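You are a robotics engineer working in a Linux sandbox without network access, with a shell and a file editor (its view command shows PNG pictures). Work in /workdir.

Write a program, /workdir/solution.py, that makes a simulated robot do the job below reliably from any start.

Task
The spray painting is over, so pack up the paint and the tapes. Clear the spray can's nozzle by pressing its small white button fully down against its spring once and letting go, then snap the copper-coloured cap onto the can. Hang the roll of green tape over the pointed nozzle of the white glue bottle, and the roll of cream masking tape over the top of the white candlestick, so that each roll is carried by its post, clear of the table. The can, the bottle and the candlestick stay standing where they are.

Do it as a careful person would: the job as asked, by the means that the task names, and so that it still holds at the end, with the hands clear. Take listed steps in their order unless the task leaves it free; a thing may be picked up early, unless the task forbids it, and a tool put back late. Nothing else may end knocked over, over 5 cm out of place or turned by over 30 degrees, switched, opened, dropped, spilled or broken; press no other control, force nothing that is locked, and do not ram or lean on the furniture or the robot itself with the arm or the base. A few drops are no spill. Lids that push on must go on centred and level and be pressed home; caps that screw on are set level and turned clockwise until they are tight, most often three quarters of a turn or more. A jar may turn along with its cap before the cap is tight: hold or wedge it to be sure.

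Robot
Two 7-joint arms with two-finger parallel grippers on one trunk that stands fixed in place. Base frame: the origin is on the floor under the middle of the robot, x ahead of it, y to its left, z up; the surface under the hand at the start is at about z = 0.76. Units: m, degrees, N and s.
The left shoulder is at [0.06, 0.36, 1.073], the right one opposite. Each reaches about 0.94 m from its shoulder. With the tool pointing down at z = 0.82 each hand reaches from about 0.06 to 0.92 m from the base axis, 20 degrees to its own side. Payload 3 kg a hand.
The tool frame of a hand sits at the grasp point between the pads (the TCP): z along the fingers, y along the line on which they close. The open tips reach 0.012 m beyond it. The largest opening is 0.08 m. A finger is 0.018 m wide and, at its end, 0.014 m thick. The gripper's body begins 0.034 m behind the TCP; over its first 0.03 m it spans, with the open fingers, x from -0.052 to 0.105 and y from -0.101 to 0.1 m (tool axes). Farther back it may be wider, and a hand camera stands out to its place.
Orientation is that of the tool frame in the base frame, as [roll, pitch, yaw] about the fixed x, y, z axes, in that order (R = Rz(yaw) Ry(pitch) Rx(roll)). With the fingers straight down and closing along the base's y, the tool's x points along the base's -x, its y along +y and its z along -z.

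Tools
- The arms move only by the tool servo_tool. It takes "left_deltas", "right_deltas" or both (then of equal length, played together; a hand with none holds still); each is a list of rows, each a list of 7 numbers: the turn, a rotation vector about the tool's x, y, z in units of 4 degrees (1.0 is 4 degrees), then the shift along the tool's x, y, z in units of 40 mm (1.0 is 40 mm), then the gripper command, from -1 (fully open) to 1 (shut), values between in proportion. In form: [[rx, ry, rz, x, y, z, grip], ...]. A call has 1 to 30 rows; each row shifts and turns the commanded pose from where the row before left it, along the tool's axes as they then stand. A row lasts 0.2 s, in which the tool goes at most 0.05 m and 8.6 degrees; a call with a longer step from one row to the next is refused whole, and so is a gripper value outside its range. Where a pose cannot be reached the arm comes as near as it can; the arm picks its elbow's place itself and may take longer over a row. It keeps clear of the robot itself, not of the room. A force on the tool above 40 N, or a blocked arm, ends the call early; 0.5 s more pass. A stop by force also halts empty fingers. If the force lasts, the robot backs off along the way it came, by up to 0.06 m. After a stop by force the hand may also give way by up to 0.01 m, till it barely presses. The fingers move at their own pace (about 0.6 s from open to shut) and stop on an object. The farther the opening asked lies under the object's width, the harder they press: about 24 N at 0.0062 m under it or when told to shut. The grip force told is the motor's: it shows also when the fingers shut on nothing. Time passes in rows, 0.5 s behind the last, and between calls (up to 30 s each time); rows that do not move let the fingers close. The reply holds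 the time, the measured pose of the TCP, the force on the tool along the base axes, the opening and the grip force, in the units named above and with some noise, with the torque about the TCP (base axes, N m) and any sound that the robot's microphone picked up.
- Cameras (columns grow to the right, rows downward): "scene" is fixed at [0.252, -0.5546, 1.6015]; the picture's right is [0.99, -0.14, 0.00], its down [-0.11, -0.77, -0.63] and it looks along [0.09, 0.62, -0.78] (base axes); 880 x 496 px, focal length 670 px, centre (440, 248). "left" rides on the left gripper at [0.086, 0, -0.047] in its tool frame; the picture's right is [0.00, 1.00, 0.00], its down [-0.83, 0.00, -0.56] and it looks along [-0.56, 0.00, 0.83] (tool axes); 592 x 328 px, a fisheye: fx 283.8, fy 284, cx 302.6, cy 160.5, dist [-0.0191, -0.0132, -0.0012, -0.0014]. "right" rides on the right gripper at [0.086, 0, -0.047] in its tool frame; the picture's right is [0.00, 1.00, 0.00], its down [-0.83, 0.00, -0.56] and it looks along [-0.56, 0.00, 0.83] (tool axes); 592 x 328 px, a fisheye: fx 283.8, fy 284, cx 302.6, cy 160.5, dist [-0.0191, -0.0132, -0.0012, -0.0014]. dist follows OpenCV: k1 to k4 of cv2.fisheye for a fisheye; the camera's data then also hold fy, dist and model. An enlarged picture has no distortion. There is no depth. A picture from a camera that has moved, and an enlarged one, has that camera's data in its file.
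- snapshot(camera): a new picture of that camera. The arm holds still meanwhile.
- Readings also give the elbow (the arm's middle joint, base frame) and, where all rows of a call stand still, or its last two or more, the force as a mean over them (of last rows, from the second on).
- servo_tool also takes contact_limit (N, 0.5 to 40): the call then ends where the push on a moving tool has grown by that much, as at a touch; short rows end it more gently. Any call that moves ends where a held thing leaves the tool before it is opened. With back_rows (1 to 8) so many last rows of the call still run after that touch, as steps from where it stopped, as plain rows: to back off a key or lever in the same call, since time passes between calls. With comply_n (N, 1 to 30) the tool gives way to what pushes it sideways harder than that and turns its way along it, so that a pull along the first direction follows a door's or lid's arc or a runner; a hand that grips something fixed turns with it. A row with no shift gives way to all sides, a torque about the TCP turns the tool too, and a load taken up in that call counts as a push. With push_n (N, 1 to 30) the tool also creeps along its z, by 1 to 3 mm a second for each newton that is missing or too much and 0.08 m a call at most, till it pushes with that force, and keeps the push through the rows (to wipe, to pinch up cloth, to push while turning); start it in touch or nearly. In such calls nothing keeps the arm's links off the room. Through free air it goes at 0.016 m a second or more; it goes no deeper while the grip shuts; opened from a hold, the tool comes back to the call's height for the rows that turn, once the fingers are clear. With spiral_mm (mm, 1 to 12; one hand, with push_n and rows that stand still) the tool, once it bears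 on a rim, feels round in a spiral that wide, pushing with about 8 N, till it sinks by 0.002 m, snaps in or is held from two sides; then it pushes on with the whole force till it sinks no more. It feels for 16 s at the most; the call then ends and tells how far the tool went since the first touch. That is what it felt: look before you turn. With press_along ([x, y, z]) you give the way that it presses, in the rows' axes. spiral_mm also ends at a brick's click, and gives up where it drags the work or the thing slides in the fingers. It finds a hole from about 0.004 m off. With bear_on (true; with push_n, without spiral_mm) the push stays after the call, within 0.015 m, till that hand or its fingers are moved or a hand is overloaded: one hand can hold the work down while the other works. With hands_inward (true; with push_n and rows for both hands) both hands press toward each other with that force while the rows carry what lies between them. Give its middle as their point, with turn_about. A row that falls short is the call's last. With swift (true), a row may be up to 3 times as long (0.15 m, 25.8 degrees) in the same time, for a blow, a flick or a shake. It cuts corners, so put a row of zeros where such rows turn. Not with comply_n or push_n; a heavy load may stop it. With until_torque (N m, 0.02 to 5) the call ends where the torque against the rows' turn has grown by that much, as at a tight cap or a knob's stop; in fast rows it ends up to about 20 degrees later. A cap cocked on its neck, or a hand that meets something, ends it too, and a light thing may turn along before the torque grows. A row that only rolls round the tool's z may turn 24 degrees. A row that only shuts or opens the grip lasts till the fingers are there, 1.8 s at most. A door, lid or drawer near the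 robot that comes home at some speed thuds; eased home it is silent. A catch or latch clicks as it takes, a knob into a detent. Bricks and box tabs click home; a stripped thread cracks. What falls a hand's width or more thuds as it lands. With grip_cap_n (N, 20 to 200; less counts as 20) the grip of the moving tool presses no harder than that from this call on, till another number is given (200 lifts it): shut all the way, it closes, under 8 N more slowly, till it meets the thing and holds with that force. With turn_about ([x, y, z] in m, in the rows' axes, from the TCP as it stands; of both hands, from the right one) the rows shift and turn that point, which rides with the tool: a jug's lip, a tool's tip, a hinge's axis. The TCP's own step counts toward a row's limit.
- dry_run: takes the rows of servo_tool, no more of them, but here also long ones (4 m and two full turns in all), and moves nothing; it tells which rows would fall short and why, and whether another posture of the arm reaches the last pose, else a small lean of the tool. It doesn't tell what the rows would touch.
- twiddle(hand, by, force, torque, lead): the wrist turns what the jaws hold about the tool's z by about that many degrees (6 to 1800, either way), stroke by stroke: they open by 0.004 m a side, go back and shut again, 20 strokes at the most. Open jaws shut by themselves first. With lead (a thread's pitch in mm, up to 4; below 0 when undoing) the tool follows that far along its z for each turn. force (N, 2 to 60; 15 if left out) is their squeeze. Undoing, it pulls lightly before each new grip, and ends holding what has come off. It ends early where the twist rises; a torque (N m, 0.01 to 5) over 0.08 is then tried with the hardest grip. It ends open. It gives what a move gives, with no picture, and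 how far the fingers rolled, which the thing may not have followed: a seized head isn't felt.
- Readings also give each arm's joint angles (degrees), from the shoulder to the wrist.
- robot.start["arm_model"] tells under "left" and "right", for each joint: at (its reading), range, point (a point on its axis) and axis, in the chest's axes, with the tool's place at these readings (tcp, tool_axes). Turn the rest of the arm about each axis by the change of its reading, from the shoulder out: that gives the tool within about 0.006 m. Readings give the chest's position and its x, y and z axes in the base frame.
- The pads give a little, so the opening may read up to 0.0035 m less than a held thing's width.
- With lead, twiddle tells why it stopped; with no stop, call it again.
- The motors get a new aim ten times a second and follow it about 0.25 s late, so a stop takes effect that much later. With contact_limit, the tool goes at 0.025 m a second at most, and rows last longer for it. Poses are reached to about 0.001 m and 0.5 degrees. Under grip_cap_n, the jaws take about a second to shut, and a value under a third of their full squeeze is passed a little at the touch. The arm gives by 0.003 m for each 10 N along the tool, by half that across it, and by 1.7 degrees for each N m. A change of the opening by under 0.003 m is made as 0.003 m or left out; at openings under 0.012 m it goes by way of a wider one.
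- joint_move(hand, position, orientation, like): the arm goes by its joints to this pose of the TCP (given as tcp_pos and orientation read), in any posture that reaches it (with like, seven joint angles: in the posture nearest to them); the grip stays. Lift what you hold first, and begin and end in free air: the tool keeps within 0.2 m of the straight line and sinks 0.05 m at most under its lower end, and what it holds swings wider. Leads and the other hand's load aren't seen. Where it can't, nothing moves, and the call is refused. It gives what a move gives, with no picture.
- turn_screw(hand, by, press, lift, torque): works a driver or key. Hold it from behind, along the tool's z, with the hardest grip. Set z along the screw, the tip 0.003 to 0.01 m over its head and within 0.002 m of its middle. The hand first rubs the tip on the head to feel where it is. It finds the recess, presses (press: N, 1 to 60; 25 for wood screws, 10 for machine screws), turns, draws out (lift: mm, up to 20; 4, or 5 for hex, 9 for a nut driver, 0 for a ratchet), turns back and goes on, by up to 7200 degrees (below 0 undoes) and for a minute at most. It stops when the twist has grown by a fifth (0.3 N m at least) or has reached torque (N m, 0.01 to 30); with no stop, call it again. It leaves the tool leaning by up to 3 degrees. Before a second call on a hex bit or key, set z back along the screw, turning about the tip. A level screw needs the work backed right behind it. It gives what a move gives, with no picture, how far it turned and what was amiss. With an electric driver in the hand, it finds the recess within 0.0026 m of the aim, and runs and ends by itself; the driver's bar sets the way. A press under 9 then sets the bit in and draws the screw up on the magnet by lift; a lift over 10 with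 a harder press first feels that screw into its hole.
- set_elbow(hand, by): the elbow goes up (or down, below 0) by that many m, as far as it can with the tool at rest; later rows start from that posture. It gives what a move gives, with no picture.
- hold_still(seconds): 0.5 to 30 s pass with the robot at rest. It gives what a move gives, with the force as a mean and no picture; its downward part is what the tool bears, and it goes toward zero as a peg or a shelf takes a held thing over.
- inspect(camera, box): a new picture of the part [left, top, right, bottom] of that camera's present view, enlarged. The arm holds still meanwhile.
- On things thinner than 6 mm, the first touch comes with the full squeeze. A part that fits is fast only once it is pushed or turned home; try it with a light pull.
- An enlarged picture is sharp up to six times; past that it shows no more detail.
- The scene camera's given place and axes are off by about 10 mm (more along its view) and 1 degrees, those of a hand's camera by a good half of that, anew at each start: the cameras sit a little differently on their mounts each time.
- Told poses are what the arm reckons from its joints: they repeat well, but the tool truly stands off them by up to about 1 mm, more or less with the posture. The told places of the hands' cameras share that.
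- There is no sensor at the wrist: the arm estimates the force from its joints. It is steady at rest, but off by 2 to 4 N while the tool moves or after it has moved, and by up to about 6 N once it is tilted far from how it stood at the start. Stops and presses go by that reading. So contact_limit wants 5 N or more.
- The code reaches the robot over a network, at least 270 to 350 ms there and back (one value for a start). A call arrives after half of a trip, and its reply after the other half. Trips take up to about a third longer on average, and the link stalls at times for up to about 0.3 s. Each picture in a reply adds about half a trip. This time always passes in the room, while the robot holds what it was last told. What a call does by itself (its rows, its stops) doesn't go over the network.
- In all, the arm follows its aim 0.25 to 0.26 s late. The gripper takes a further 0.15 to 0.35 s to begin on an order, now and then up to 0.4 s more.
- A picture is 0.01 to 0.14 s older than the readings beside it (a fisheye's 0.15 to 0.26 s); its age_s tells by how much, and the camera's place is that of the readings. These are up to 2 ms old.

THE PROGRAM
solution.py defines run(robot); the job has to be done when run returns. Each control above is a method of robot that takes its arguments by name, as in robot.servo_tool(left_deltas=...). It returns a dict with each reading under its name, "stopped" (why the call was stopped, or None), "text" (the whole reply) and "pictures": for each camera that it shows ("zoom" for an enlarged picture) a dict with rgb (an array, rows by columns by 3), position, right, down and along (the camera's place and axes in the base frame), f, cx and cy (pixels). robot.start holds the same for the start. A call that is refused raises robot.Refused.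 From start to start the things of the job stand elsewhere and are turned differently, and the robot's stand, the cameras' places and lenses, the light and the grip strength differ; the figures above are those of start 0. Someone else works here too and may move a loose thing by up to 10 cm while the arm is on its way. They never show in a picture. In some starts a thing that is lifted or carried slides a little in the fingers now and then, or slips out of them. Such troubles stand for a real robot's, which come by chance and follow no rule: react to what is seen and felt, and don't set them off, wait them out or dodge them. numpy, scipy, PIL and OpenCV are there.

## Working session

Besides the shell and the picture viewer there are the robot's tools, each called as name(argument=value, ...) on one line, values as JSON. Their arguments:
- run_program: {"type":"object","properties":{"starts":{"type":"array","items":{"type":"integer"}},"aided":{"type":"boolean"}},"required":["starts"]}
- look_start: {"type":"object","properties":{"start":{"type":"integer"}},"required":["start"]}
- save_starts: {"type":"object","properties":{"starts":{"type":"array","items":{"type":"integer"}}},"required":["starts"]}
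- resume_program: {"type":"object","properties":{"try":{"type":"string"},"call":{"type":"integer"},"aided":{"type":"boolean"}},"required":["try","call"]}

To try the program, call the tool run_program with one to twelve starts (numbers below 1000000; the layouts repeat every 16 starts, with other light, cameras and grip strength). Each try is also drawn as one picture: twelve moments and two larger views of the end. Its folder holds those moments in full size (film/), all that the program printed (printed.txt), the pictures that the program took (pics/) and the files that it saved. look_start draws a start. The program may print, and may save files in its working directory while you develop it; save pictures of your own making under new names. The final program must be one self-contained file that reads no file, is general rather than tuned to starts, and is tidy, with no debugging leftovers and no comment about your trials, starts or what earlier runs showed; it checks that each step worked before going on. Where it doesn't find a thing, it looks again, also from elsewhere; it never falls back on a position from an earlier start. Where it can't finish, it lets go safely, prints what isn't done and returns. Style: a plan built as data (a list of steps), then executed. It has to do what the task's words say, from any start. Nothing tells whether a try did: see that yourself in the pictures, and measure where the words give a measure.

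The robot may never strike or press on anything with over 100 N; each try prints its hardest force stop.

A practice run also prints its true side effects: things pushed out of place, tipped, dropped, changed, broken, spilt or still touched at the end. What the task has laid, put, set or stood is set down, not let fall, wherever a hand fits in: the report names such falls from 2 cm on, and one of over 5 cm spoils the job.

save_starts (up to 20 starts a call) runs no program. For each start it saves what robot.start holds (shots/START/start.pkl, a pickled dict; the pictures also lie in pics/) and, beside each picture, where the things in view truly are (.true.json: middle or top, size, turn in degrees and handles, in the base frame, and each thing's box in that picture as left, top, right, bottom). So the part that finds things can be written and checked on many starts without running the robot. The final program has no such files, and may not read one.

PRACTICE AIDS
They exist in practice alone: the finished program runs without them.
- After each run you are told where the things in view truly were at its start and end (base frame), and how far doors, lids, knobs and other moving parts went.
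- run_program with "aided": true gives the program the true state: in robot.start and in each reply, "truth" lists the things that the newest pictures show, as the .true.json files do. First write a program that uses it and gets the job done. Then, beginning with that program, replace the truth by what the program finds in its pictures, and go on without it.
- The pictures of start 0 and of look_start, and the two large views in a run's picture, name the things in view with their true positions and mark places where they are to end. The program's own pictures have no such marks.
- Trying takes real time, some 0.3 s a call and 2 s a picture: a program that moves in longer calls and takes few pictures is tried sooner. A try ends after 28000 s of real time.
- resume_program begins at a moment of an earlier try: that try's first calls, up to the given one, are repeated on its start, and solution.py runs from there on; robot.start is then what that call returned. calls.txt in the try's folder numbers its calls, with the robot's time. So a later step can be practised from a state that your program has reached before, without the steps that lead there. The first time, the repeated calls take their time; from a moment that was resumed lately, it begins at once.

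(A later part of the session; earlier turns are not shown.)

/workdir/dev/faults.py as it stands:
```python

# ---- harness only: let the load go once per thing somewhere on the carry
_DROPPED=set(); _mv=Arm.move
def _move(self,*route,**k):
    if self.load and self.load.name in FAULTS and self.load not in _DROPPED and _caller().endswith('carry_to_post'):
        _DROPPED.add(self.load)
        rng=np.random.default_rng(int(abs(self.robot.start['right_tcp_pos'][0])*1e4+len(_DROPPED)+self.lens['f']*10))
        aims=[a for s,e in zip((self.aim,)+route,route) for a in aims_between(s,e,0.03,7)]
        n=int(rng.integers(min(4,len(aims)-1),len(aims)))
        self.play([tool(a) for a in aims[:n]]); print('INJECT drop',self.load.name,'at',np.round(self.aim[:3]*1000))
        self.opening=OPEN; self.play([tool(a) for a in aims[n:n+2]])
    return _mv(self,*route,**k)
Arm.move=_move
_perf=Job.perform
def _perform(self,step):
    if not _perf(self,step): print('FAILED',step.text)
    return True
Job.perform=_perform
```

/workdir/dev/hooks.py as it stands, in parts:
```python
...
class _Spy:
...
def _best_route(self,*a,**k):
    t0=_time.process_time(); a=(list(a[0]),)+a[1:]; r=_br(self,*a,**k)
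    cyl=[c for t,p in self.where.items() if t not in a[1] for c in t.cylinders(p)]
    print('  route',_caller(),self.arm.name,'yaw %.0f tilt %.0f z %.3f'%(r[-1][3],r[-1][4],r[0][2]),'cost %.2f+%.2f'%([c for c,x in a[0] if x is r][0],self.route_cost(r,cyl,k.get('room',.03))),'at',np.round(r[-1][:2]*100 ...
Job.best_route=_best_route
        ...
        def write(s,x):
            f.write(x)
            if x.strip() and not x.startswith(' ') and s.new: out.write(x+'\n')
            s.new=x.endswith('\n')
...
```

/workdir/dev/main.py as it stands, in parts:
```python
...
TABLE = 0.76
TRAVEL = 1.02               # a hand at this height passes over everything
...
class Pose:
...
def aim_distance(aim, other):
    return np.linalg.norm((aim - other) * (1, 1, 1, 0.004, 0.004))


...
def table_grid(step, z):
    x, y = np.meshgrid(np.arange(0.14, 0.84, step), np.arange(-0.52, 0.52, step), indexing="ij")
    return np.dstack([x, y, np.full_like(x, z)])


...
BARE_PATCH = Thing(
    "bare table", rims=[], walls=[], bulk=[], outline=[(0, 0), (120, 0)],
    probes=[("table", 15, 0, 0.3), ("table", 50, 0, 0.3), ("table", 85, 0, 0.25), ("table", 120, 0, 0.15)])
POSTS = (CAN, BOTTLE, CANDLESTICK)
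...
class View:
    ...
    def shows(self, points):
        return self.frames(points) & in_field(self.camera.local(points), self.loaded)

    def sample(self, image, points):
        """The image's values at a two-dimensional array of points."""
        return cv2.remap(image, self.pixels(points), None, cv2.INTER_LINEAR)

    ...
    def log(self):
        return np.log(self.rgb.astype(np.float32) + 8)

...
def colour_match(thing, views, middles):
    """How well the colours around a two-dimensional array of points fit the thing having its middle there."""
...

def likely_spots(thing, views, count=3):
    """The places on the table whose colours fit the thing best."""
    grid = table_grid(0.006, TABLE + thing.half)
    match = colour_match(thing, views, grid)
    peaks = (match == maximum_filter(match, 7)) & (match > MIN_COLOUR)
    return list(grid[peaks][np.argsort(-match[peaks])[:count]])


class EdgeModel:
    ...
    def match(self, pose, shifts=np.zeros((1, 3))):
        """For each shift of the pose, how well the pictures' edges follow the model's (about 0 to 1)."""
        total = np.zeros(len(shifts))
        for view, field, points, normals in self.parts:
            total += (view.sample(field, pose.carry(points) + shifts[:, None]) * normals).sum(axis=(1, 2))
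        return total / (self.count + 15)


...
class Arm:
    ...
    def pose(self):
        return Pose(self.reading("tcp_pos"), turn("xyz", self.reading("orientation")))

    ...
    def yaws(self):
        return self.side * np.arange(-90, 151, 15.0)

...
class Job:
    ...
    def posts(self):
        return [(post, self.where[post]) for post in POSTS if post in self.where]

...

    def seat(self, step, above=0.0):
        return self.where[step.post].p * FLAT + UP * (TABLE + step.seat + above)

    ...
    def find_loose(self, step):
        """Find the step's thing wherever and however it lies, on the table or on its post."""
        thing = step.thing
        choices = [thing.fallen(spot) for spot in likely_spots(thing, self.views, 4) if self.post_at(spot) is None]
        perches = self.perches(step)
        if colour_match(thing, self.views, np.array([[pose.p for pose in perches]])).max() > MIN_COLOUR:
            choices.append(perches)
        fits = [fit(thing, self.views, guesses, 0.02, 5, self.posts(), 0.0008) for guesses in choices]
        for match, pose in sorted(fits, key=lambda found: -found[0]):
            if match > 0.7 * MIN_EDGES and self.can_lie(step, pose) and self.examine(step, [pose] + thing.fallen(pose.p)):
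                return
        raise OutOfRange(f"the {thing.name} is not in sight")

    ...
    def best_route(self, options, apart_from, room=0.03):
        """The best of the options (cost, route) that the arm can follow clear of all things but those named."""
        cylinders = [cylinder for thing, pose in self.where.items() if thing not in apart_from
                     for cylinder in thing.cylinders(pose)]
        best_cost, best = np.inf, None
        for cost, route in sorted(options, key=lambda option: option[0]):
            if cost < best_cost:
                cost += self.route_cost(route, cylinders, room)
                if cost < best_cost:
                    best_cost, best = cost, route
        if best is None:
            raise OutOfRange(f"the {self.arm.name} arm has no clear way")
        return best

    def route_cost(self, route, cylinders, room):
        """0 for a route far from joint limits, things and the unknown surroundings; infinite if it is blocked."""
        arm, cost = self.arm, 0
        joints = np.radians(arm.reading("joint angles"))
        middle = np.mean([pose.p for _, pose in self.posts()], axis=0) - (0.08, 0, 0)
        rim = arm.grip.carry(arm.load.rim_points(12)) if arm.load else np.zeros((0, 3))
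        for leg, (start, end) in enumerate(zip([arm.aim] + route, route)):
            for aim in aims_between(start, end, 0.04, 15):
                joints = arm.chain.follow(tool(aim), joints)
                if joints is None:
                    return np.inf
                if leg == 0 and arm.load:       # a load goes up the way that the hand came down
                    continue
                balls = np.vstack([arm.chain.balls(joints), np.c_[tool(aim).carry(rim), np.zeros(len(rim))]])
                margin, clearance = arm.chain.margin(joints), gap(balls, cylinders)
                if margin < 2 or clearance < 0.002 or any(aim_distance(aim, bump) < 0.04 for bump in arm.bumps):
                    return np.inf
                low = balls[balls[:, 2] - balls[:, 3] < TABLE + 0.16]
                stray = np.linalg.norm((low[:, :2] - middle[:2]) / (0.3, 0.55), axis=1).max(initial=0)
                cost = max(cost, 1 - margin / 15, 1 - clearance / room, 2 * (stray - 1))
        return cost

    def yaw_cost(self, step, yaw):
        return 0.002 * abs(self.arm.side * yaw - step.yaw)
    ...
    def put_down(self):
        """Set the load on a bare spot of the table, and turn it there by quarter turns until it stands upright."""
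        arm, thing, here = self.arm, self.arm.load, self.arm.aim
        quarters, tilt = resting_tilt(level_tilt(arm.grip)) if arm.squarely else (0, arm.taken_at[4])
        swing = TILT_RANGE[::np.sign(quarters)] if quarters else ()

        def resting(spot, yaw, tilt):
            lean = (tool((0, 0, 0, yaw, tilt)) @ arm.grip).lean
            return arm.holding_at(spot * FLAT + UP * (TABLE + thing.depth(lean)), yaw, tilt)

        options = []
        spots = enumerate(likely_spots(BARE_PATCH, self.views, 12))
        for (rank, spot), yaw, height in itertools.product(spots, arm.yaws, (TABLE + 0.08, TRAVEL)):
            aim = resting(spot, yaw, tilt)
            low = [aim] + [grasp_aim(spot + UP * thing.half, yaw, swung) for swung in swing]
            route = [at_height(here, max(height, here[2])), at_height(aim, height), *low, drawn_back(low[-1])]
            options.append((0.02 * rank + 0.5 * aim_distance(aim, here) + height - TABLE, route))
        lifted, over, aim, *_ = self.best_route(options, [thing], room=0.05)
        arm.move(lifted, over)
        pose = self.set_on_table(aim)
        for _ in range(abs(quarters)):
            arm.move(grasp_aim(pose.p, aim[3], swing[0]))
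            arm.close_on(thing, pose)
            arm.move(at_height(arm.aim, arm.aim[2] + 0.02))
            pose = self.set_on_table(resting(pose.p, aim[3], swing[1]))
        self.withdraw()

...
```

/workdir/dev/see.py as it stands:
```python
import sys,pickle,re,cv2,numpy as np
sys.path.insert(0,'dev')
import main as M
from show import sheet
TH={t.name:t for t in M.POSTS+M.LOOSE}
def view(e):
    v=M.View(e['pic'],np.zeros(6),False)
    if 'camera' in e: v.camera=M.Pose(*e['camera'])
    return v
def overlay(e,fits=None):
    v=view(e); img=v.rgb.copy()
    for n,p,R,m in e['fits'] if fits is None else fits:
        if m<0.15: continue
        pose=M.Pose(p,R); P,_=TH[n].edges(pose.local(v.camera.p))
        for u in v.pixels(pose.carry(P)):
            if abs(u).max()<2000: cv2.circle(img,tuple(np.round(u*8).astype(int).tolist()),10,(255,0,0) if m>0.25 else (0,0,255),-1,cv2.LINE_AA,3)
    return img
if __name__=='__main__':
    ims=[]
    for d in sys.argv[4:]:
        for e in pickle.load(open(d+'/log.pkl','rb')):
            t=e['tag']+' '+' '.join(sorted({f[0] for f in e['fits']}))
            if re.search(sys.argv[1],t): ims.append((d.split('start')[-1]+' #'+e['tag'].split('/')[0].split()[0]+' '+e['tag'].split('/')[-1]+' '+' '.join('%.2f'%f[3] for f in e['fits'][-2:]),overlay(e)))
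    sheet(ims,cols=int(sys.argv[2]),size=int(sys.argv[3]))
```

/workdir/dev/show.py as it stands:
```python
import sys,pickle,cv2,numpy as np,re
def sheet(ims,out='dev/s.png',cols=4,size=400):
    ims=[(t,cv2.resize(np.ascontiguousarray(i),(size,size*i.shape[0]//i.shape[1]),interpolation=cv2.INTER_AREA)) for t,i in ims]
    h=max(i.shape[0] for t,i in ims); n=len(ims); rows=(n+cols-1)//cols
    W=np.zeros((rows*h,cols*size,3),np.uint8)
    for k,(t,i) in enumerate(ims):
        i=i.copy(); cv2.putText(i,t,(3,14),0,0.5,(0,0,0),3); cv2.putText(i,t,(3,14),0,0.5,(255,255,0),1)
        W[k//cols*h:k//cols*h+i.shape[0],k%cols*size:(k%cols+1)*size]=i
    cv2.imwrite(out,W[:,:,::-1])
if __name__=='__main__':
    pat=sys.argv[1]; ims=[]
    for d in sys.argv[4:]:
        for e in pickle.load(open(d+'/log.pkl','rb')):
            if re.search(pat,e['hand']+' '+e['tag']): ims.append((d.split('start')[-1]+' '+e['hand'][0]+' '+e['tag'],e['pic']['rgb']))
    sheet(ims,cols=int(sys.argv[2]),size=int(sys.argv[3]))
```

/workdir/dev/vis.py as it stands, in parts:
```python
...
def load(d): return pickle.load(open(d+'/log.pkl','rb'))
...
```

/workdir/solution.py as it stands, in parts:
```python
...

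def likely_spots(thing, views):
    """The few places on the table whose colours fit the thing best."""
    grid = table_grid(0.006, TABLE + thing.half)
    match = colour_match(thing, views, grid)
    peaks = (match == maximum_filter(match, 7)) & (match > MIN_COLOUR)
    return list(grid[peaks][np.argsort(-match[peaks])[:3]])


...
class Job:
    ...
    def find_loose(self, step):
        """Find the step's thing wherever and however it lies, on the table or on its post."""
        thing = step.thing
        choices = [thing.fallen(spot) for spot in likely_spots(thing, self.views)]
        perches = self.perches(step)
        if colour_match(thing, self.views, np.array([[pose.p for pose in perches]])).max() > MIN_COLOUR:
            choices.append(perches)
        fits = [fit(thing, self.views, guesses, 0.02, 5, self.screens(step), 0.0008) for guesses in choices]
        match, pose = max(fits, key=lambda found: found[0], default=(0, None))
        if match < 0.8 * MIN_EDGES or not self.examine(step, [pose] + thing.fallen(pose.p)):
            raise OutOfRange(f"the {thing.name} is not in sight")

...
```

View /workdir/dev/s.png

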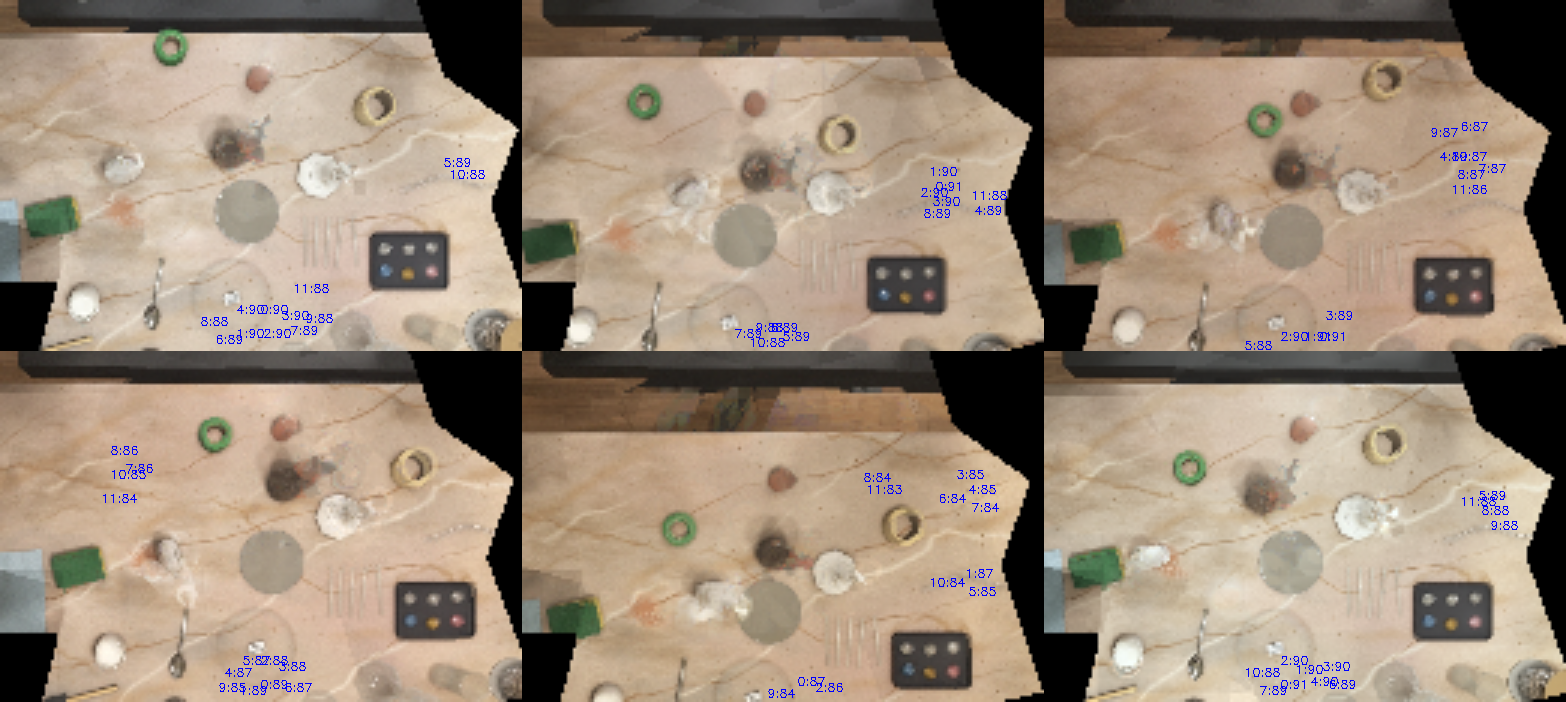

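```bash
cd /workdir; python3 - <<'E'
s=open('dev/main.py').read()
def rep(a,b,n=1):
    global s
    assert s.count(a)>=1,(a,)
    if n==1: assert s.count(a)==1,(a,s.count(a))
    s=s.replace(a,b)
def block(start,end,new):
    global s
    i=s.index(start); j=s.index(end,i)
    s=s[:i]+new+s[j:]
rep('''outline=[(0, 0), (120, 0)],
    probes=[("table", 15, 0, 0.3), ("table", 50, 0, 0.3), ("table", 85, 0, 0.25), ("table", 120, 0, 0.15)])''','''outline=[(0, 0), (90, 0)],
    probes=[("table", 15, 0, 0.25), ("table", 40, 0, 0.25), ("table", 65, 0, 0.25), ("table", 90, 0, 0.25)])''')
rep('''def likely_spots(thing, views, count=3):
    """The places on''','''def likely_spots(thing, views):
    """The few places on''')
rep("np.argsort(-match[peaks])[:count]","np.argsort(-match[peaks])[:4]")
rep("likely_spots(thing, self.views, 4)","likely_spots(thing, self.views)")
rep('''    def seat(self, step''','''    def bare_spots(self):
        """(cost, place) of the barest places of the table between the robot and the posts."""
        grid = table_grid(0.04, TABLE)
        x, y, _ = np.moveaxis(grid - np.mean([pose.p for _, pose in self.posts()], axis=0), -1, 0)
        costs = np.where((x < 0) & (abs(y) < 0.32), 3 * (1 - colour_match(BARE_PATCH, self.views, grid)), np.inf)
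        return sorted(zip(costs.ravel(), grid.reshape(-1, 3)), key=lambda spot: spot[0])[:24]

    def seat(self, step''')
rep('''        spots = enumerate(likely_spots(BARE_PATCH, self.views, 12))
        for (rank, spot), yaw, height in itertools.product(spots, arm.yaws, (TABLE + 0.08, TRAVEL)):''','''        for (cost, spot), yaw, height in itertools.product(self.bare_spots(), arm.yaws[::2], (TABLE + 0.08, TRAVEL)):''')
rep("(0.02 * rank + 0.5 * aim_distance(aim, here)","(cost + 0.5 * aim_distance(aim, here)")
rep('''            if cost < best_cost:
                cost += self.route_cost(route, cylinders, room)
''','''            if cost < best_cost:
                cost += self.route_cost(route, cylinders, room, best_cost - cost)
''')
rep("def route_cost(self, route, cylinders, room):","def route_cost(self, route, cylinders, room, limit):")
rep('''2 * (stray - 1))
''','''2 * (stray - 1))
                if cost > limit:
                    return np.inf
''')
open('dev/main.py','w').write(s)
h=open('dev/hooks.py').read()
h=h.replace("k.get('room',.03))","k.get('room',.03),9)")
open('dev/hooks.py','w').write(h)
E
cat > dev/bare.py <<'E'
import sys,pickle,os
os.chdir('/workdir'); sys.path.insert(0,'dev')
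from see import *
import glob,warnings; warnings.simplefilter('ignore')
ims=[]
for d in sorted(glob.glob('runs/009_*')+glob.glob('runs/010_*')):
    L=pickle.load(open(d+'/log.pkl','rb')); V=[view(e) for e in L[:7]]
    grid=M.table_grid(0.006,M.TABLE)
    top=np.nan_to_num(np.nanmedian([np.where(v.shows(grid)[...,None],v.sample(v.rgb,grid),np.nan) for v in V],axis=0)).astype(np.uint8)
    top=cv2.resize(top,None,fx=3,fy=3)
    J=M.Job.__new__(M.Job); J.views=V; J.where={TH[f[0]]:M.Pose(f[1],f[2]) for f in L[0]['fits'][:3]}
    for c,s in J.bare_spots():
        r,cc=(s[0]-0.14)/0.006,(s[1]+0.52)/0.006
        cv2.putText(top,'%.0f'%(c*100),(int(cc*3)-8,int(r*3)+4),0,0.35,(0,0,255),1)
    ims.append(top[:260])
from PIL import Image
Image.fromarray(np.vstack([np.hstack(ims[i:i+3]) for i in (0,3)])).save('dev/s.png')
E
python3 dev/bare.py
```

```text
(no output)
```

View /workdir/dev/s.png

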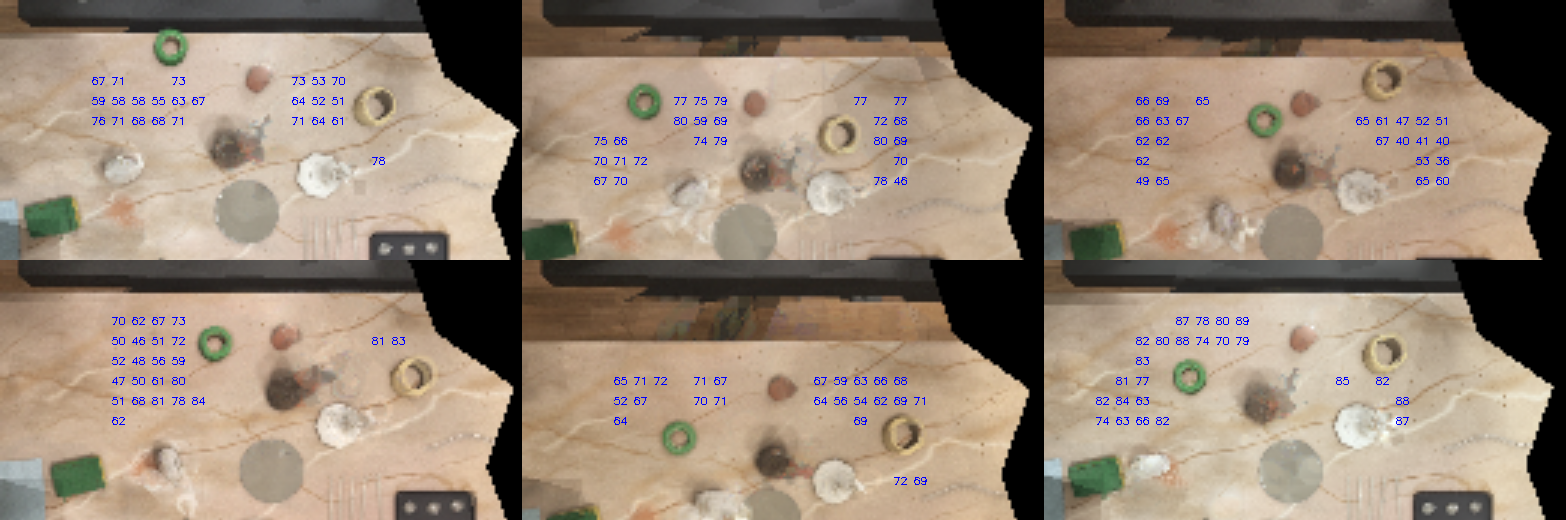

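```bash
cd /workdir; (cat dev/main.py dev/hooks.py; echo "FAULTS=('copper cap',); PLAN[:]=PLAN[1:2]"; cat dev/faults.py) > solution.py; python3 -c "import solution"; python3 -m pyflakes dev/main.py 2>&1 | head
```

```text
python3.13: No module named pyflakes
```

run_program(starts=[20,22,24,25,26,27], aided=true)

```text
start 20: the program ran to its end; ended at 384 s after 186 calls; force stops 0; side effects: none; picture: runs/011_start20/film.png
truly, at the start (base frame, m): spray button middle [0.544, -0.022, 0.934], slid to -0.0 (shut 0.0, open 0.003); copper spray can middle [0.544, -0.022, 0.842], turned 137.0 degrees; insulating tape middle [0.496, -0.208, 0.769], turned 67.0 degrees; glue bottle middle [0.621, -0.145, 0.847], turned 97.0 degrees; masking tape middle [0.489, 0.231, 0.772], turned 179.0 degrees; white candlestick middle [0.581, 0.099, 0.813], turned -97.0 degrees; gem middle [0.732, 0.243, 0.767], turned -83.0 degrees; gem middle [0.733, 0.29, 0.767], turned -126.0 degrees; glue stick middle [0.716, 0.185, 0.764], turned -85.0 degrees; glue stick middle [0.721, 0.152, 0.764], turned -95.0 degrees; gem middle [0.776, 0.244, 0.767], turned -85.0 degrees; gem middle [0.729, 0.336, 0.767], turned -168.0 degrees; gem tray middle [0.755, 0.29, 0.766], turned -90.0 degrees; glue stick middle [0.72, 0.129, 0.764], turned -94.0 degrees; gem middle [0.781, 0.288, 0.767], turned -125.0 degrees; glue stick middle [0.718, 0.107, 0.764], turned -91.0 degrees
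truly, at the end (base frame, m): spray button middle [0.541, -0.024, 0.934], slid to -0.0 (shut 0.0, open 0.003); copper spray can middle [0.541, -0.024, 0.842], turned 137.0 degrees; insulating tape middle [0.496, -0.208, 0.769], turned 67.0 degrees; glue bottle middle [0.621, -0.145, 0.847], turned 97.0 degrees; masking tape middle [0.489, 0.231, 0.772], turned 179.0 degrees; white candlestick middle [0.581, 0.099, 0.813], turned -97.0 degrees; cake stand middle [0.664, 0.671, 0.875], turned -90.0 degrees; bead trim middle [0.596, 0.553, 0.772]; sponge middle [0.67, -0.41, 0.776]
truly, parts that move: spray button slides from 0 (shut) to 3 (open) mm: -0 at the start, -0 to -0 on the way, -0 at the end
INJECT drop
snap the cap onto the can: the copper cap is no longer in the fingers
snap the cap onto the can: the right arm has no clear way
snap the cap onto the can: the copper cap is no longer where it was seen
snap the cap onto the can: the copper cap has to be taken anew
All done.

start 22: the program ran to its end; ended at 342 s after 161 calls; force stops 0; side effects: none; picture: runs/011_start22/film.png
truly, at the start (base frame, m): spray button middle [0.457, -0.052, 0.934], slid to -0.0 (shut 0.0, open 0.003); copper spray can middle [0.457, -0.052, 0.842], turned -24.0 degrees; insulating tape middle [0.336, -0.105, 0.769], turned 65.0 degrees; glue bottle middle [0.556, -0.096, 0.847], turned -32.0 degrees; masking tape middle [0.347, 0.255, 0.772], turned -61.0 degrees; white candlestick middle [0.546, 0.16, 0.813], turned 103.0 degrees; gem middle [0.682, 0.293, 0.767], turned -83.0 degrees; gem middle [0.683, 0.34, 0.767], turned -126.0 degrees; gem middle [0.679, 0.386, 0.767], turned -168.0 degrees; glue stick middle [0.666, 0.235,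 0.764], turned -85.0 degrees; gem tray middle [0.705, 0.34, 0.766], turned -90.0 degrees; gem middle [0.726, 0.294, 0.767], turned -85.0 degrees; gem middle [0.731, 0.338, 0.767], turned -125.0 degrees; glue stick middle [0.671, 0.202, 0.764], turned -95.0 degrees; gem middle [0.727, 0.386, 0.767], turned -168.0 degrees; glue stick middle [0.67, 0.179, 0.764], turned -94.0 degrees
truly, at the end (base frame, m): spray button middle [0.457, -0.052, 0.934], slid to -0.0 (shut 0.0, open 0.003); copper spray can middle [0.457, -0.052, 0.842], turned -23.0 degrees; insulating tape middle [0.335, -0.104, 0.769], turned 65.0 degrees; glue bottle middle [0.556, -0.096, 0.847], turned -32.0 degrees; masking tape middle [0.347, 0.255, 0.772], turned -61.0 degrees; white candlestick middle [0.546, 0.16, 0.813], turned 103.0 degrees; sponge middle [0.62, -0.36, 0.776]; cake stand middle [0.614, 0.721, 0.875], turned -90.0 degrees; bead trim middle [0.546, 0.603, 0.772]; spray can cap middle [0.457, -0.052, 0.935], turned 110.0 degrees
truly, parts that move: spray button slides from 0 (shut) to 3 (open) mm: -0 at the start, -0 to -0 on the way, -0 at the end
INJECT drop
snap the cap onto the can: the copper cap is no longer in the fingers
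snap the cap onto the can: the copper cap has to be taken anew
setting down: the copper cap is no longer in the fingers
snap the cap onto the can: the copper cap has to be taken anew
All done.

start 24: the program ran to its end; ended at 190 s after 101 calls; force stops 0; side effects: none; picture: runs/011_start24/film.png
truly, at the start (base frame, m): spray button middle [0.452, 0.045, 0.934], slid to -0.0 (shut 0.0, open 0.003); copper spray can middle [0.452, 0.045, 0.842], turned 151.0 degrees; insulating tape middle [0.358, -0.139, 0.769], turned 120.0 degrees; glue bottle middle [0.549, -0.084, 0.847], turned 137.0 degrees; masking tape middle [0.395, 0.306, 0.772], turned -20.0 degrees; white candlestick middle [0.52, 0.15, 0.813], turned -90.0 degrees; sponge middle [0.62, -0.36, 0.776]; round mirror middle [0.61, 0.02, 0.761], turned -90.0 degrees
truly, at the end (base frame, m): spray button middle [0.452, 0.045, 0.934], slid to -0.0 (shut 0.0, open 0.003); copper spray can middle [0.452, 0.045, 0.842], turned 151.0 degrees; insulating tape middle [0.358, -0.139, 0.769], turned 120.0 degrees; glue bottle middle [0.549, -0.084, 0.847], turned 137.0 degrees; masking tape middle [0.395, 0.306, 0.772], turned -20.0 degrees; white candlestick middle [0.52, 0.15, 0.813], turned -90.0 degrees; cake stand middle [0.614, 0.721, 0.875], turned -90.0 degrees; sponge middle [0.62, -0.36, 0.776]; bead trim middle [0.546, 0.603, 0.772]
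truly, parts that move: spray button slides from 0 (shut) to 3 (open) mm: -0 at the start, -0 to -0 on the way, -0 at the end
INJECT drop
snap the cap onto the can: the copper cap is no longer in the fingers
All done.

start 25: the program ran to its end; ended at 514 s after 244 calls; force stops 0; side effects: none; picture: runs/011_start25/film.png
truly, at the start (base frame, m): spray button middle [0.439, 0.017, 0.934], slid to -0.0 (shut 0.0, open 0.003); copper spray can middle [0.439, 0.017, 0.842], turned 113.0 degrees; insulating tape middle [0.346, -0.075, 0.769], turned -100.0 degrees; glue bottle middle [0.565, -0.12, 0.847], turned -89.0 degrees; masking tape middle [0.307, 0.289, 0.772], turned 77.0 degrees; white candlestick middle [0.536, 0.162, 0.813], turned -89.0 degrees
truly, at the end (base frame, m): spray button middle [0.439, 0.017, 0.934], slid to -0.0 (shut 0.0, open 0.003); copper spray can middle [0.439, 0.017, 0.842], turned 113.0 degrees; insulating tape middle [0.346, -0.075, 0.769], turned -100.0 degrees; glue bottle middle [0.565, -0.12, 0.847], turned -89.0 degrees; masking tape middle [0.307, 0.289, 0.772], turned 77.0 degrees; white candlestick middle [0.536, 0.162, 0.813], turned -89.0 degrees; sponge middle [0.62, -0.36, 0.776]; cake stand middle [0.614, 0.721, 0.875], turned -90.0 degrees; bead trim middle [0.546, 0.603, 0.772]
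truly, parts that move: spray button slides from 0 (shut) to 3 (open) mm: -0 at the start, -0 to -0 on the way, -0 at the end
INJECT drop
snap the cap onto the can: the copper cap is no longer in the fingers
snap the cap onto the can: the right arm has no clear way
snap the cap onto the can: the left arm has no clear way
snap the cap onto the can: the right arm has no clear way
snap the cap onto the can: the left arm has no clear way
snap the cap onto the can: the right arm has no clear way
snap the cap onto the can: the left arm has no clear way
snap the cap onto the can: the right arm has no clear way
snap the cap onto the can: the left arm has no clear way
snap the cap onto the can: the right arm has no clear way
FAILED
All done.

start 26: the program ran to its end; ended at 164 s after 88 calls; force stops 0; side effects: none; picture: runs/011_start26/film.png
truly, at the start (base frame, m): spray button middle [0.548, -0.072, 0.934], slid to -0.0 (shut 0.0, open 0.003); copper spray can middle [0.548, -0.072, 0.842], turned 21.0 degrees; insulating tape middle [0.329, -0.238, 0.769], turned 159.0 degrees; glue bottle middle [0.606, -0.26, 0.847], turned -10.0 degrees; masking tape middle [0.442, 0.13, 0.772], turned -32.0 degrees; white candlestick middle [0.57, 0.1, 0.813], turned -90.0 degrees; glue stick middle [0.716, 0.185, 0.764], turned -85.0 degrees; glue stick middle [0.721, 0.152, 0.764], turned -95.0 degrees; glue stick middle [0.72, 0.13, 0.764], turned -93.0 degrees; glue stick middle [0.717, 0.107, 0.764], turned -91.0 degrees; glue stick middle [0.717, 0.086, 0.764], turned -88.0 degrees; spray can cap middle [0.4, -0.01, 0.777], turned -90.0 degrees; gem middle [0.732, 0.243, 0.767], turned -83.0 degrees; round mirror middle [0.66, -0.03,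 0.761], turned -90.0 degrees; gem middle [0.733, 0.29, 0.767], turned -126.0 degrees
truly, at the end (base frame, m): spray button middle [0.545, -0.072, 0.934], slid to -0.0 (shut 0.0, open 0.003); copper spray can middle [0.545, -0.072, 0.842], turned 22.0 degrees; insulating tape middle [0.329, -0.238, 0.769], turned 159.0 degrees; glue bottle middle [0.606, -0.26, 0.847], turned -10.0 degrees; masking tape middle [0.442, 0.13, 0.772], turned -32.0 degrees; white candlestick middle [0.57, 0.1, 0.813], turned -90.0 degrees; cake stand middle [0.664, 0.671, 0.875], turned -90.0 degrees; bead trim middle [0.596, 0.554, 0.772]; spray can cap middle [0.545, -0.072, 0.935], turned -105.0 degrees; sponge middle [0.67, -0.41, 0.776]
truly, parts that move: spray button slides from 0 (shut) to 3 (open) mm: -0 at the start, -0 to -0 on the way, -0 at the end
INJECT drop
snap the cap onto the can: the copper cap is no longer in the fingers
All done.

start 27: the program ran to its end; ended at 516 s after 234 calls; force stops 0; side effects: none; picture: runs/011_start27/film.png
truly, at the start (base frame, m): spray button middle [0.38, -0.001, 0.934], slid to -0.0 (shut 0.0, open 0.003); copper spray can middle [0.38, -0.001, 0.842], turned -122.0 degrees; insulating tape middle [0.339, -0.115, 0.769], turned -143.0 degrees; glue bottle middle [0.523, -0.17, 0.847], turned 10.0 degrees; masking tape middle [0.323, 0.26, 0.772], turned 159.0 degrees; white candlestick middle [0.494, 0.122, 0.813], turned -75.0 degrees; gem middle [0.632, 0.243, 0.767], turned -83.0 degrees; gem middle [0.633, 0.29, 0.767], turned -126.0 degrees; gem middle [0.629, 0.337, 0.767], turned -168.0 degrees; gem tray middle [0.655, 0.29, 0.766], turned -90.0 degrees; gem middle [0.676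, 0.244, 0.767], turned -85.0 degrees; glue stick middle [0.616, 0.185, 0.764], turned -85.0 degrees; gem middle [0.681, 0.289, 0.767], turned -125.0 degrees; gem middle [0.676, 0.336, 0.767], turned -167.0 degrees; glue stick middle [0.621, 0.152, 0.764], turned -95.0 degrees; glue stick middle [0.62, 0.13, 0.764], turned -93.0 degrees
truly, at the end (base frame, m): spray button middle [0.38, -0.001, 0.934], slid to -0.0 (shut 0.0, open 0.003); copper spray can middle [0.38, -0.001, 0.842], turned -122.0 degrees; insulating tape middle [0.339, -0.115, 0.769], turned -143.0 degrees; glue bottle middle [0.523, -0.17, 0.847], turned 10.0 degrees; masking tape middle [0.323, 0.26, 0.772], turned 159.0 degrees; white candlestick middle [0.494, 0.122, 0.813], turned -75.0 degrees; cake stand middle [0.564, 0.671, 0.875], turned -90.0 degrees; sponge middle [0.57, -0.41, 0.776]; bead trim middle [0.496, 0.554, 0.772]; gem middle [0.629, 0.337, 0.767], turned -168.0 degrees
truly, parts that move: spray button slides from 0 (shut) to 3 (open) mm: -0 at the start, -0 to -0 on the way, -0 at the end
snap the cap onto the can: the right arm has no clear way
snap the cap onto the can: the left arm has no clear way
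snap the cap onto the can: the right arm has no clear way
snap the cap onto the can: the left arm has no clear way
snap the cap onto the can: the right arm has no clear way
snap the cap onto the can: the left arm has no clear way
snap the cap onto the can: the right arm has no clear way
snap the cap onto the can: the left arm has no clear way
snap the cap onto the can: the right arm has no clear way
snap the cap onto the can: the left arm has no clear way
FAILED
All done.
```

```bash
cd /workdir; cp dev/main.py solution.py; f(){ grep -v "survey \(spray\|glue\|candle\|green\|masking\)" runs/011_start$1/dbg.txt | grep -v "set_opening\|find_loose copper cap: 0.[01]\|hollow 0.00" | cut -c1-160 | sed -n $2p; }; echo ==27; f 27 1,22; echo == 25; f 25 12,32; echo == 20; f 20 14,75
```

```text
==27
   4.8 joint_move left [ -5. -19.  -6. 124.  -1.  90.   5.] -> [-12. -19.  -0. 124.   1.  90.   3.] 
   10.3 joint_move right [ -4. -19.  -7. 123.  -1.  91.   5.] -> [-19. -19.   6. 123.   2.  91.   1.] 
  calibrate [-8.6  4.1  2.2] [0.41, -0.61, 0.12]
  29 #6 find_post/survey copper cap: 0.40 at [299.9  -8.5 777. ] lean 0  (0.1s)
  29 #6 put_on/find_loose copper cap: 0.44 at [300.1  -8.6 776.9] lean 2  (2.1s)
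  53 #9 find_loose/examine copper cap: 0.52 at [300.2  -8.4 777.2] lean 1 err [0.2 1.6 0.2] tilt 0 (1.0s)
   hollow -1.90 axis [ 0. -0.  1.]
snap the cap onto the can: the right arm has no clear way
   64.0 joint_move right [  5. -20. -15. 124.  -3.  91.   8.] -> [-19. -19.   6. 124.   2.  91.   1.] 
  calibrate [-6.  -3.5  2.6] [0.26, 0.21, -0.45]
  83 #16 find_post/survey copper cap: 0.36 at [300.2 -10.2 777. ] lean 0  (0.1s)
  83 #16 put_on/find_loose copper cap: 0.44 at [299.6 -10.8 775.7] lean 0  (2.0s)
  107 #19 find_loose/examine copper cap: 0.53 at [299.6 -10.4 776.2] lean 1 err [-0.4 -0.4 -0.8] tilt 0 (1.1s)
   hollow -2.39 axis [ 0. -0.  1.]
snap the cap onto the can: the left arm has no clear way
   116.8 joint_move left [ 10. -20. -19. 124.  -4.  91.   8.] -> [-13. -19.   1. 124.   1.  90.   3.] 
  136 #26 find_post/survey copper cap: 0.40 at [299.9  -8.6 777. ] lean 0  (0.1s)
  136 #26 put_on/find_loose copper cap: 0.44 at [299.9  -8.7 777. ] lean 2  (1.8s)
  155 #29 find_loose/examine copper cap: 0.55 at [299.7  -8.3 776.8] lean 0 err [-0.3  1.7 -0.2] tilt 0 (1.0s)
   hollow -2.00 axis [0. 0. 1.]
snap the cap onto the can: the right arm has no clear way
   164.2 joint_move right [  5. -20. -15. 124.  -3.  91.   7.] -> [-20. -20.   7. 124.   2.  90.   1.] 
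== 25
  route deliver/carry_to_post right yaw -0 tilt -8 z 0.983 cost 0.00+0.00 at [431.  15.] q [ 36.  25.  12. 139. -41.  12.  58.] (0.0s)
INJECT drop copper cap at [350.  40. 956.]
   66.0 r deliver/carry_to_post [0.3709, 0.034, 0.9821] F [-1.1, -2.4, 0.0] w 0.08 0.0  heard: thud
snap the cap onto the can: the copper cap is no longer in the fingers
   73.8 joint_move right [ -1. -20.  -9. 124.  -2.  91.   6.] -> [ -6. -19.  -5. 124.  -0.  90.   4.] 
  96 #18 find_post/survey copper cap: 0.20 at [516.3  93.2 777. ] lean 0  (0.1s)
  96 #18 put_on/find_loose copper cap: 0.47 at [516.5  89.2 780.9] lean 88  (1.7s)
  113 #21 find_loose/examine copper cap: 0.49 at [516.7  89.1 781.5] lean 89 err [-0.3 -0.9  0.5] tilt 90 (1.1s)
   hollow -0.11 axis [-0.1  1.   0. ]
   hollow 1.59 axis [ 0.1 -1.  -0. ]
snap the cap onto the can: the right arm has no clear way
   121.7 joint_move right [ 10. -20. -19. 124.  -4.  91.   8.] -> [ -6. -19.  -5. 124.  -0.  91.   4.] 
  calibrate [-0.6 -2.1 -1.8] [0.1, -0.2, 0.38]
  144 #28 find_post/survey copper cap: 0.19 at [510.4  91.3 777. ] lean 0 err [-6.6  1.3 -4. ] tilt 90 (0.1s)
  144 #28 put_on/find_loose copper cap: 0.34 at [517.1  90.  779.9] lean 92 err [ 0.1  0.  -1.1] tilt 90 (1.7s)
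  144 #28 put_on/find_loose copper cap: 0.23 at [238.1 392.9 791.8] lean 17 err [-278.9  302.9   10.8] tilt 90 (1.2s)
  166 #31 find_loose/examine copper cap: 0.54 at [517.2  90.  780.4] lean 90 err [ 0.2  0.  -0.6] tilt 90 (1.1s)
   hollow -0.04 axis [-0.1  1.  -0. ]
snap the cap onto the can: the left arm has no clear way
   175.1 joint_move left [  9. -20. -18. 124.  -4.  91.   8.] -> [ -4. -19.  -7. 124.  -1.  91.   5.] 
  197 #38 find_post/survey copper cap: 0.20 at [515.8  92.9 777. ] lean 0  (0.1s)
== 20
INJECT drop copper cap at [564. -21. 986.]
snap the cap onto the can: the copper cap is no longer in the fingers
   79.6 joint_move right [ 20. -22. -27. 124.  -7.  91.  11.] -> [  0. -20. -11. 124.  -2.  90.   6.] 
  99 #18 find_post/survey copper cap: 0.22 at [841.  -14.5 777. ] lean 0  (0.1s)
  99 #18 put_on/find_loose copper cap: 0.37 at [838.6 -12.6 784.3] lean 92  (1.8s)
  117 #21 find_loose/examine copper cap: 0.57 at [837.7 -12.9 786.2] lean 91  (1.0s)
   hollow -1.19 axis [-0.9  0.3 -0. ]
snap the cap onto the can: the right arm has no clear way
   127.4 joint_move right [ 10. -20. -19. 123.  -4.  91.   8.] -> [  0. -19. -11. 124.  -2.  91.   6.] 
  calibrate [-1.4 -4.5  7.1] [-0.28, -0.23, 0.05]
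  148 #28 find_post/survey copper cap: 0.20 at [846.7 -15.9 777. ] lean 0  (0.1s)
  148 #28 put_on/find_loose copper cap: 0.27 at [840.9 -14.1 784.8] lean 94  (1.7s)
  148 #28 put_on/find_loose copper cap: 0.29 at [285.8 405.4 776.1] lean 83  (1.5s)
  170 #31 find_loose/examine copper cap: 0.39 at [285.4 410.  776. ] lean 84  (1.0s)
   hollow -0.34 axis [ 1.  -0.  -0.1]
  route put_on/pick left yaw -0 tilt 40 z 1.020 cost 1.75+0.25 at [288. 410.] q [ 22.  28.  15.  66.   3. 112.  22.] (0.1s)
  178 #32 pick/glance copper cap: 0.09 at [287. 418. 776.] lean 96  (0.1s)
snap the cap onto the can: the copper cap is no longer where it was seen
   186.1 joint_move left [ -5. -19.  -6. 124.  -1.  91.   4.] -> [-18. -19.   5. 123.   2.  91.   1.] 
  208 #39 find_post/survey copper cap: 0.18 at [847.  -16.4 777. ] lean 0  (0.1s)
  208 #39 put_on/find_loose copper cap: 0.28 at [840.4 -14.1 785.3] lean 95  (1.7s)
  226 #42 find_loose/examine copper cap: 0.59 at [840.5 -14.2 785.5] lean 92  (1.1s)
   hollow -1.52 axis [-0.9  0.3 -0. ]
  route put_on/pick left yaw -20 tilt -33 z 1.020 cost 2.02+0.85 at [838. -13.] q [ 18.  28.  21.  66.   0. 112.  23.] (0.2s)
  233 #43 pick/glance copper cap: 0.56 at [841.2 -14.7 785.5] lean 92 err [ 1.2 -0.7 -0.5] tilt 90 (0.1s)
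   237.9 l pick/lower [0.8388, -0.0128, 0.7887] F [0.0, -0.9, -1.2] w 0.068 0.3 
  238 #44 pick/glance copper cap: 0.36 at [849.  -16.1 786.6] lean 92 err [ 9.  -2.1  0.6] tilt 90 (0.1s)
snap the cap onto the can: the copper cap has to be taken anew
  route attempt/put_down left yaw 90 tilt 56 z 1.020 cost 1.17+0.03 at [380.  56.] q [ 22.  72.   6.  55. -21.  21.  19.] (2.7s)
   255.1 l set_on_table/lower [0.3801, 0.0071, 0.7797] F [1.2, 0.7, -1.1] w 0.0405 41.4 stopped in row 7 (left hand): the force on the tool changed by as much a
   267.1 joint_move left [ -1. -19. -10. 124.  -2.  91.   6.] -> [-19. -19.   6. 124.   2.  91.   1.] 
  289 #51 find_post/survey copper cap: 0.42 at [380.1   3.8 777. ] lean 0  (0.1s)
  289 #51 put_on/find_loose copper cap: 0.43 at [379.8   3.5 776. ] lean 1  (2.0s)
  309 #54 find_loose/examine copper cap: 0.54 at [380.1   3.2 776.7] lean 1 err [ 0.1  0.2 -0.3] tilt 0 (1.2s)
   hollow -2.69 axis [0. 0. 1.]
  route put_on/pick left yaw 0 tilt 0 z 1.020 cost 0.01+0.00 at [380.   3.] q [32. 12. 20. 96. 10. 74. 84.] (0.0s)
  316 #55 pick/glance copper cap: 0.55 at [381.    2.6 776.7] lean 1 err [ 1.  -0.4 -0.3] tilt 0 (0.1s)
   320.8 l pick/lower [0.3807, 0.0025, 0.7837] F [-0.3, 0.2, 0.3] w 0.068 0.0 
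  321 #56 pick/glance copper cap: 0.44 at [384.7   2.9 776.5] lean 1 err [ 4.7 -0.1 -0.5] tilt 0 (0.1s)
  route deliver/carry_to_post left yaw 0 tilt -1 z 0.985 cost 0.00+0.00 at [543. -22.] q [ 33.  24.  12. 139. -15.  19.  59.] (0.0s)
  328 #57 deliver/measure_grip copper cap: 0.62 at [567.5 -22.4 978. ] lean 2 err [ 1.5 -0.4 -0.5] tilt 1 (0.3s)
  328 #58 deliver/glance spray can: 0.61 at [544.1 -22.7 850.5] lean 0 err [ 0.1 -0.7  8.5] tilt 0 (0.1s)
   330.0 l lower_onto_post/move [0.5432, -0.0224, 0.9849] F [1.2, -2.3, 0.4] w 0.0421 42.5 
   331.2 l lower_onto_post/move [0.5419, -0.0221, 0.9694] F [-0.2, -1.3, 0.3] w 0.0421 42.4 
   333.0 l lower_onto_post/lower [0.543, -0.022, 0.953] F [1.2, -1.0, 1.3] w 0.0421 41.8 
   335.2 l lower_onto_post/lower [0.5442, -0.0225, 0.9425] F [0.0, 0.2, -0.6] w 0.0421 42.1 stopped in row 5 (left hand): the force on the tool changed by as mu
   336.7 l deliver/press [0.5437, -0.0228, 0.9425] F [-0.9, 0.1, 9.7] w 0.0421 42.1 
   338.2 l deliver/press [0.544, -0.0229, 0.9425] F [-3.5, -0.1, 19.3] w 0.0421 41.8 
   339.8 l deliver/press [0.544, -0.023, 0.9425] F [-3.8, 0.2, 21.2] w 0.0421 41.7 
   341.3 l deliver/press [0.5444, -0.0228, 0.9425] F [-4.6, -0.2, 24.8] w 0.0421 42.0 
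   342.8 l deliver/press [0.5444, -0.0225, 0.9425] F [0.5, -0.9, 0.8] w 0.0421 42.6 
  355 #61 put_on/examine copper cap: 0.50 at [541.5 -23.9 935.7] lean 0 err [ 0.5 -0.9  0.7] tilt 0 (0.6s)
   hollow -3.10 axis [0. 0. 1.]
  route put_on/press_top left yaw 0 tilt 0 z 1.020 cost 0.00+0.00 at [542. -24.] q [  5.   6.  -3. 101.  42.  90.  65.] (0.0s)
  361 #62 press_top/glance copper cap: 0.62 at [542.7 -24.1 934.3] lean 0 err [ 1.7 -1.1 -0.7] tilt 0 (0.1s)
   365.3 l press_top/lower [0.5422, -0.0239, 0.9665] F [-1.2, -0.1, 0.2] w 0.0 32.7 
   366.8 l press_top/press [0.5427, -0.024, 0.9648] F [-2.8, 0.6, 7.8] w 0.0 32.2 
   368.2 l press_top/press [0.5426, -0.0241, 0.9647] F [-3.6, 1.5, 16.9] w 0.0 32.8 
   369.7 l press_top/press [0.5429, -0.0247, 0.9646] F [-4.4, 2.1, 23.7] w 0.0 32.4 
   371.2 l press_top/press [0.5427, -0.0245, 0.9646] F [-4.7, 3.1, 28.8] w 0.0 32.4 
   372.7 l press_top/press [0.5427, -0.0245, 0.9645] F [-5.0, 3.3, 30.7] w 0.0 32.1 
   374.2 l press_top/press [0.5427, -0.0243, 0.9648] F [-2.4, -0.5, 3.2] w 0.0 32.5 
```

```bash
cd /workdir; grep -m3 -A6 "choose" runs/007_start11/dbg.txt | cut -c1-150 | sed -n 1,22p; ls shots | head -30; python3 - <<'E'
import pickle,json,glob
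s=pickle.load(open('shots/0/start.pkl','rb')); print(s.keys())
import sys; sys.path.insert(0,'dev')
from see import *
L=pickle.load(open('runs/011_start20/log.pkl','rb'))
sheet([(str(i),overlay(L[i])) for i in (29,30,31,32,43,44)],cols=6,size=250)
E
```

```text
choose [-4.990e-01 -3.000e+01  0.000e+00  1.004e+01 -1.300e-02] [ 26.  20.  23. 148. -32.  15. 109.]
47.5 right down J at [ 0.2995 -0.0104  0.7819] err [-0.5 -0.4 -0.1] 0.41 F [1.5, 0.6, 1.8] w 0.08 0.0  [] [30.9, 19.8, 19.1, 148.9, -27.3, 13.8, 106.0
50.3 right grip at [ 0.2994 -0.0102  0.782 ] err [-0.6 -0.2  0. ] 0.41 F [1.6, 0.9, 1.3] w 0.0418 21.3  [] 
51.8 right lift at [ 0.2997 -0.0104  0.8213] err [-0.3 -0.4 -0.7] 0.41 F [-0.9, 0.8, 0.6] w 0.0418 21.8  [] 
    spray can cap [0.3, -0.011, 0.817] 0 [0.8, 0.834]
54.8 right up at [ 0.2996 -0.0105  1.0201] err [-0.4 -0.5  0.1] 0.41 F [0.0, 1.9, -0.6] w 0.0418 21.5  [] 
    spray can cap [0.3, -0.011, 1.015] 0 [0.998, 1.032]
--
choose [ 6.9200e-01 -7.5000e+01  4.5000e+01  1.1953e+01  2.1000e-02] [ 21.  18.   7. 153.  93.  41.  14.]
81.2 right down J at [ 0.3399 -0.1187  0.777 ] err [-0.1  0.2  0. ] 0.34 F [1.4, 0.3, -0.7] w 0.0798 0.0  [] [20.7, 18.0, 7.4, 152.5, 92.3, 41.4, 14.0
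83.8 right grip at [ 0.3396 -0.1188  0.7766] err [-0.4  0.1 -0.4] 0.24 F [1.1, 1.3, -0.5] w 0.0607 20.7  [] 
85.3 right lift at [ 0.3395 -0.119   0.8169] err [-0.5 -0.1 -0.1] 0.35 F [1.8, 0.1, -2.1] w 0.0607 21.3  [] 
    insulating tape [0.338, -0.115, 0.81] 0 [0.8, 0.819]
88.1 right up at [ 0.3397 -0.1193  1.0209] err [-0.3 -0.4  0.9] 0.26 F [0.0, 1.3, -2.1] w 0.0607 21.3  [] 
    insulating tape [0.338, -0.115, 1.012] 0 [1.003, 1.022]
--
choose [  1.    -75.     45.     18.713   0.117] [ 12.  14.  -2. 132.  58.  57.  42.]
91.5 right carry at [ 0.5519 -0.2754  1.0202] err [0.4 0.9 0.2] 0.24 F [-0.3, 2.7, -1.5] w 0.0607 21.0  [] 
93.8 right over at [ 0.5239 -0.1728  0.974 ] err [-0.1  1.1 -1. ] 0.26 F [0.4, 0.6, -0.1] w 0.0607 21.1  [] 
    insulating tape [0.523, -0.169, 0.967] 0 [0.958, 0.977]
    glue bottle [0.523, -0.17, 0.847] 0 [0.76, 0.935]
in hand [-0.0009  0.0038 -0.007 ]
0
1
10
11
12
13
14
15
2
3
4
5
6
7
8
9
dict_keys(['stopped', 'text', 't', 'left_tcp_pos', 'left_orientation', 'left_contact_force', 'left_moment', 'left_grip_width', 'left_gripper_force', 'left_joint angles', 'left_elbow', 'right_tcp_pos', 'right_orientation', 'right_contact_force', 'right_moment', 'right_grip_width', 'right_gripper_force', 'right_joint angles', 'right_elbow', 'chest position', 'chest axes', 'pictures', 'arm_model'])
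```

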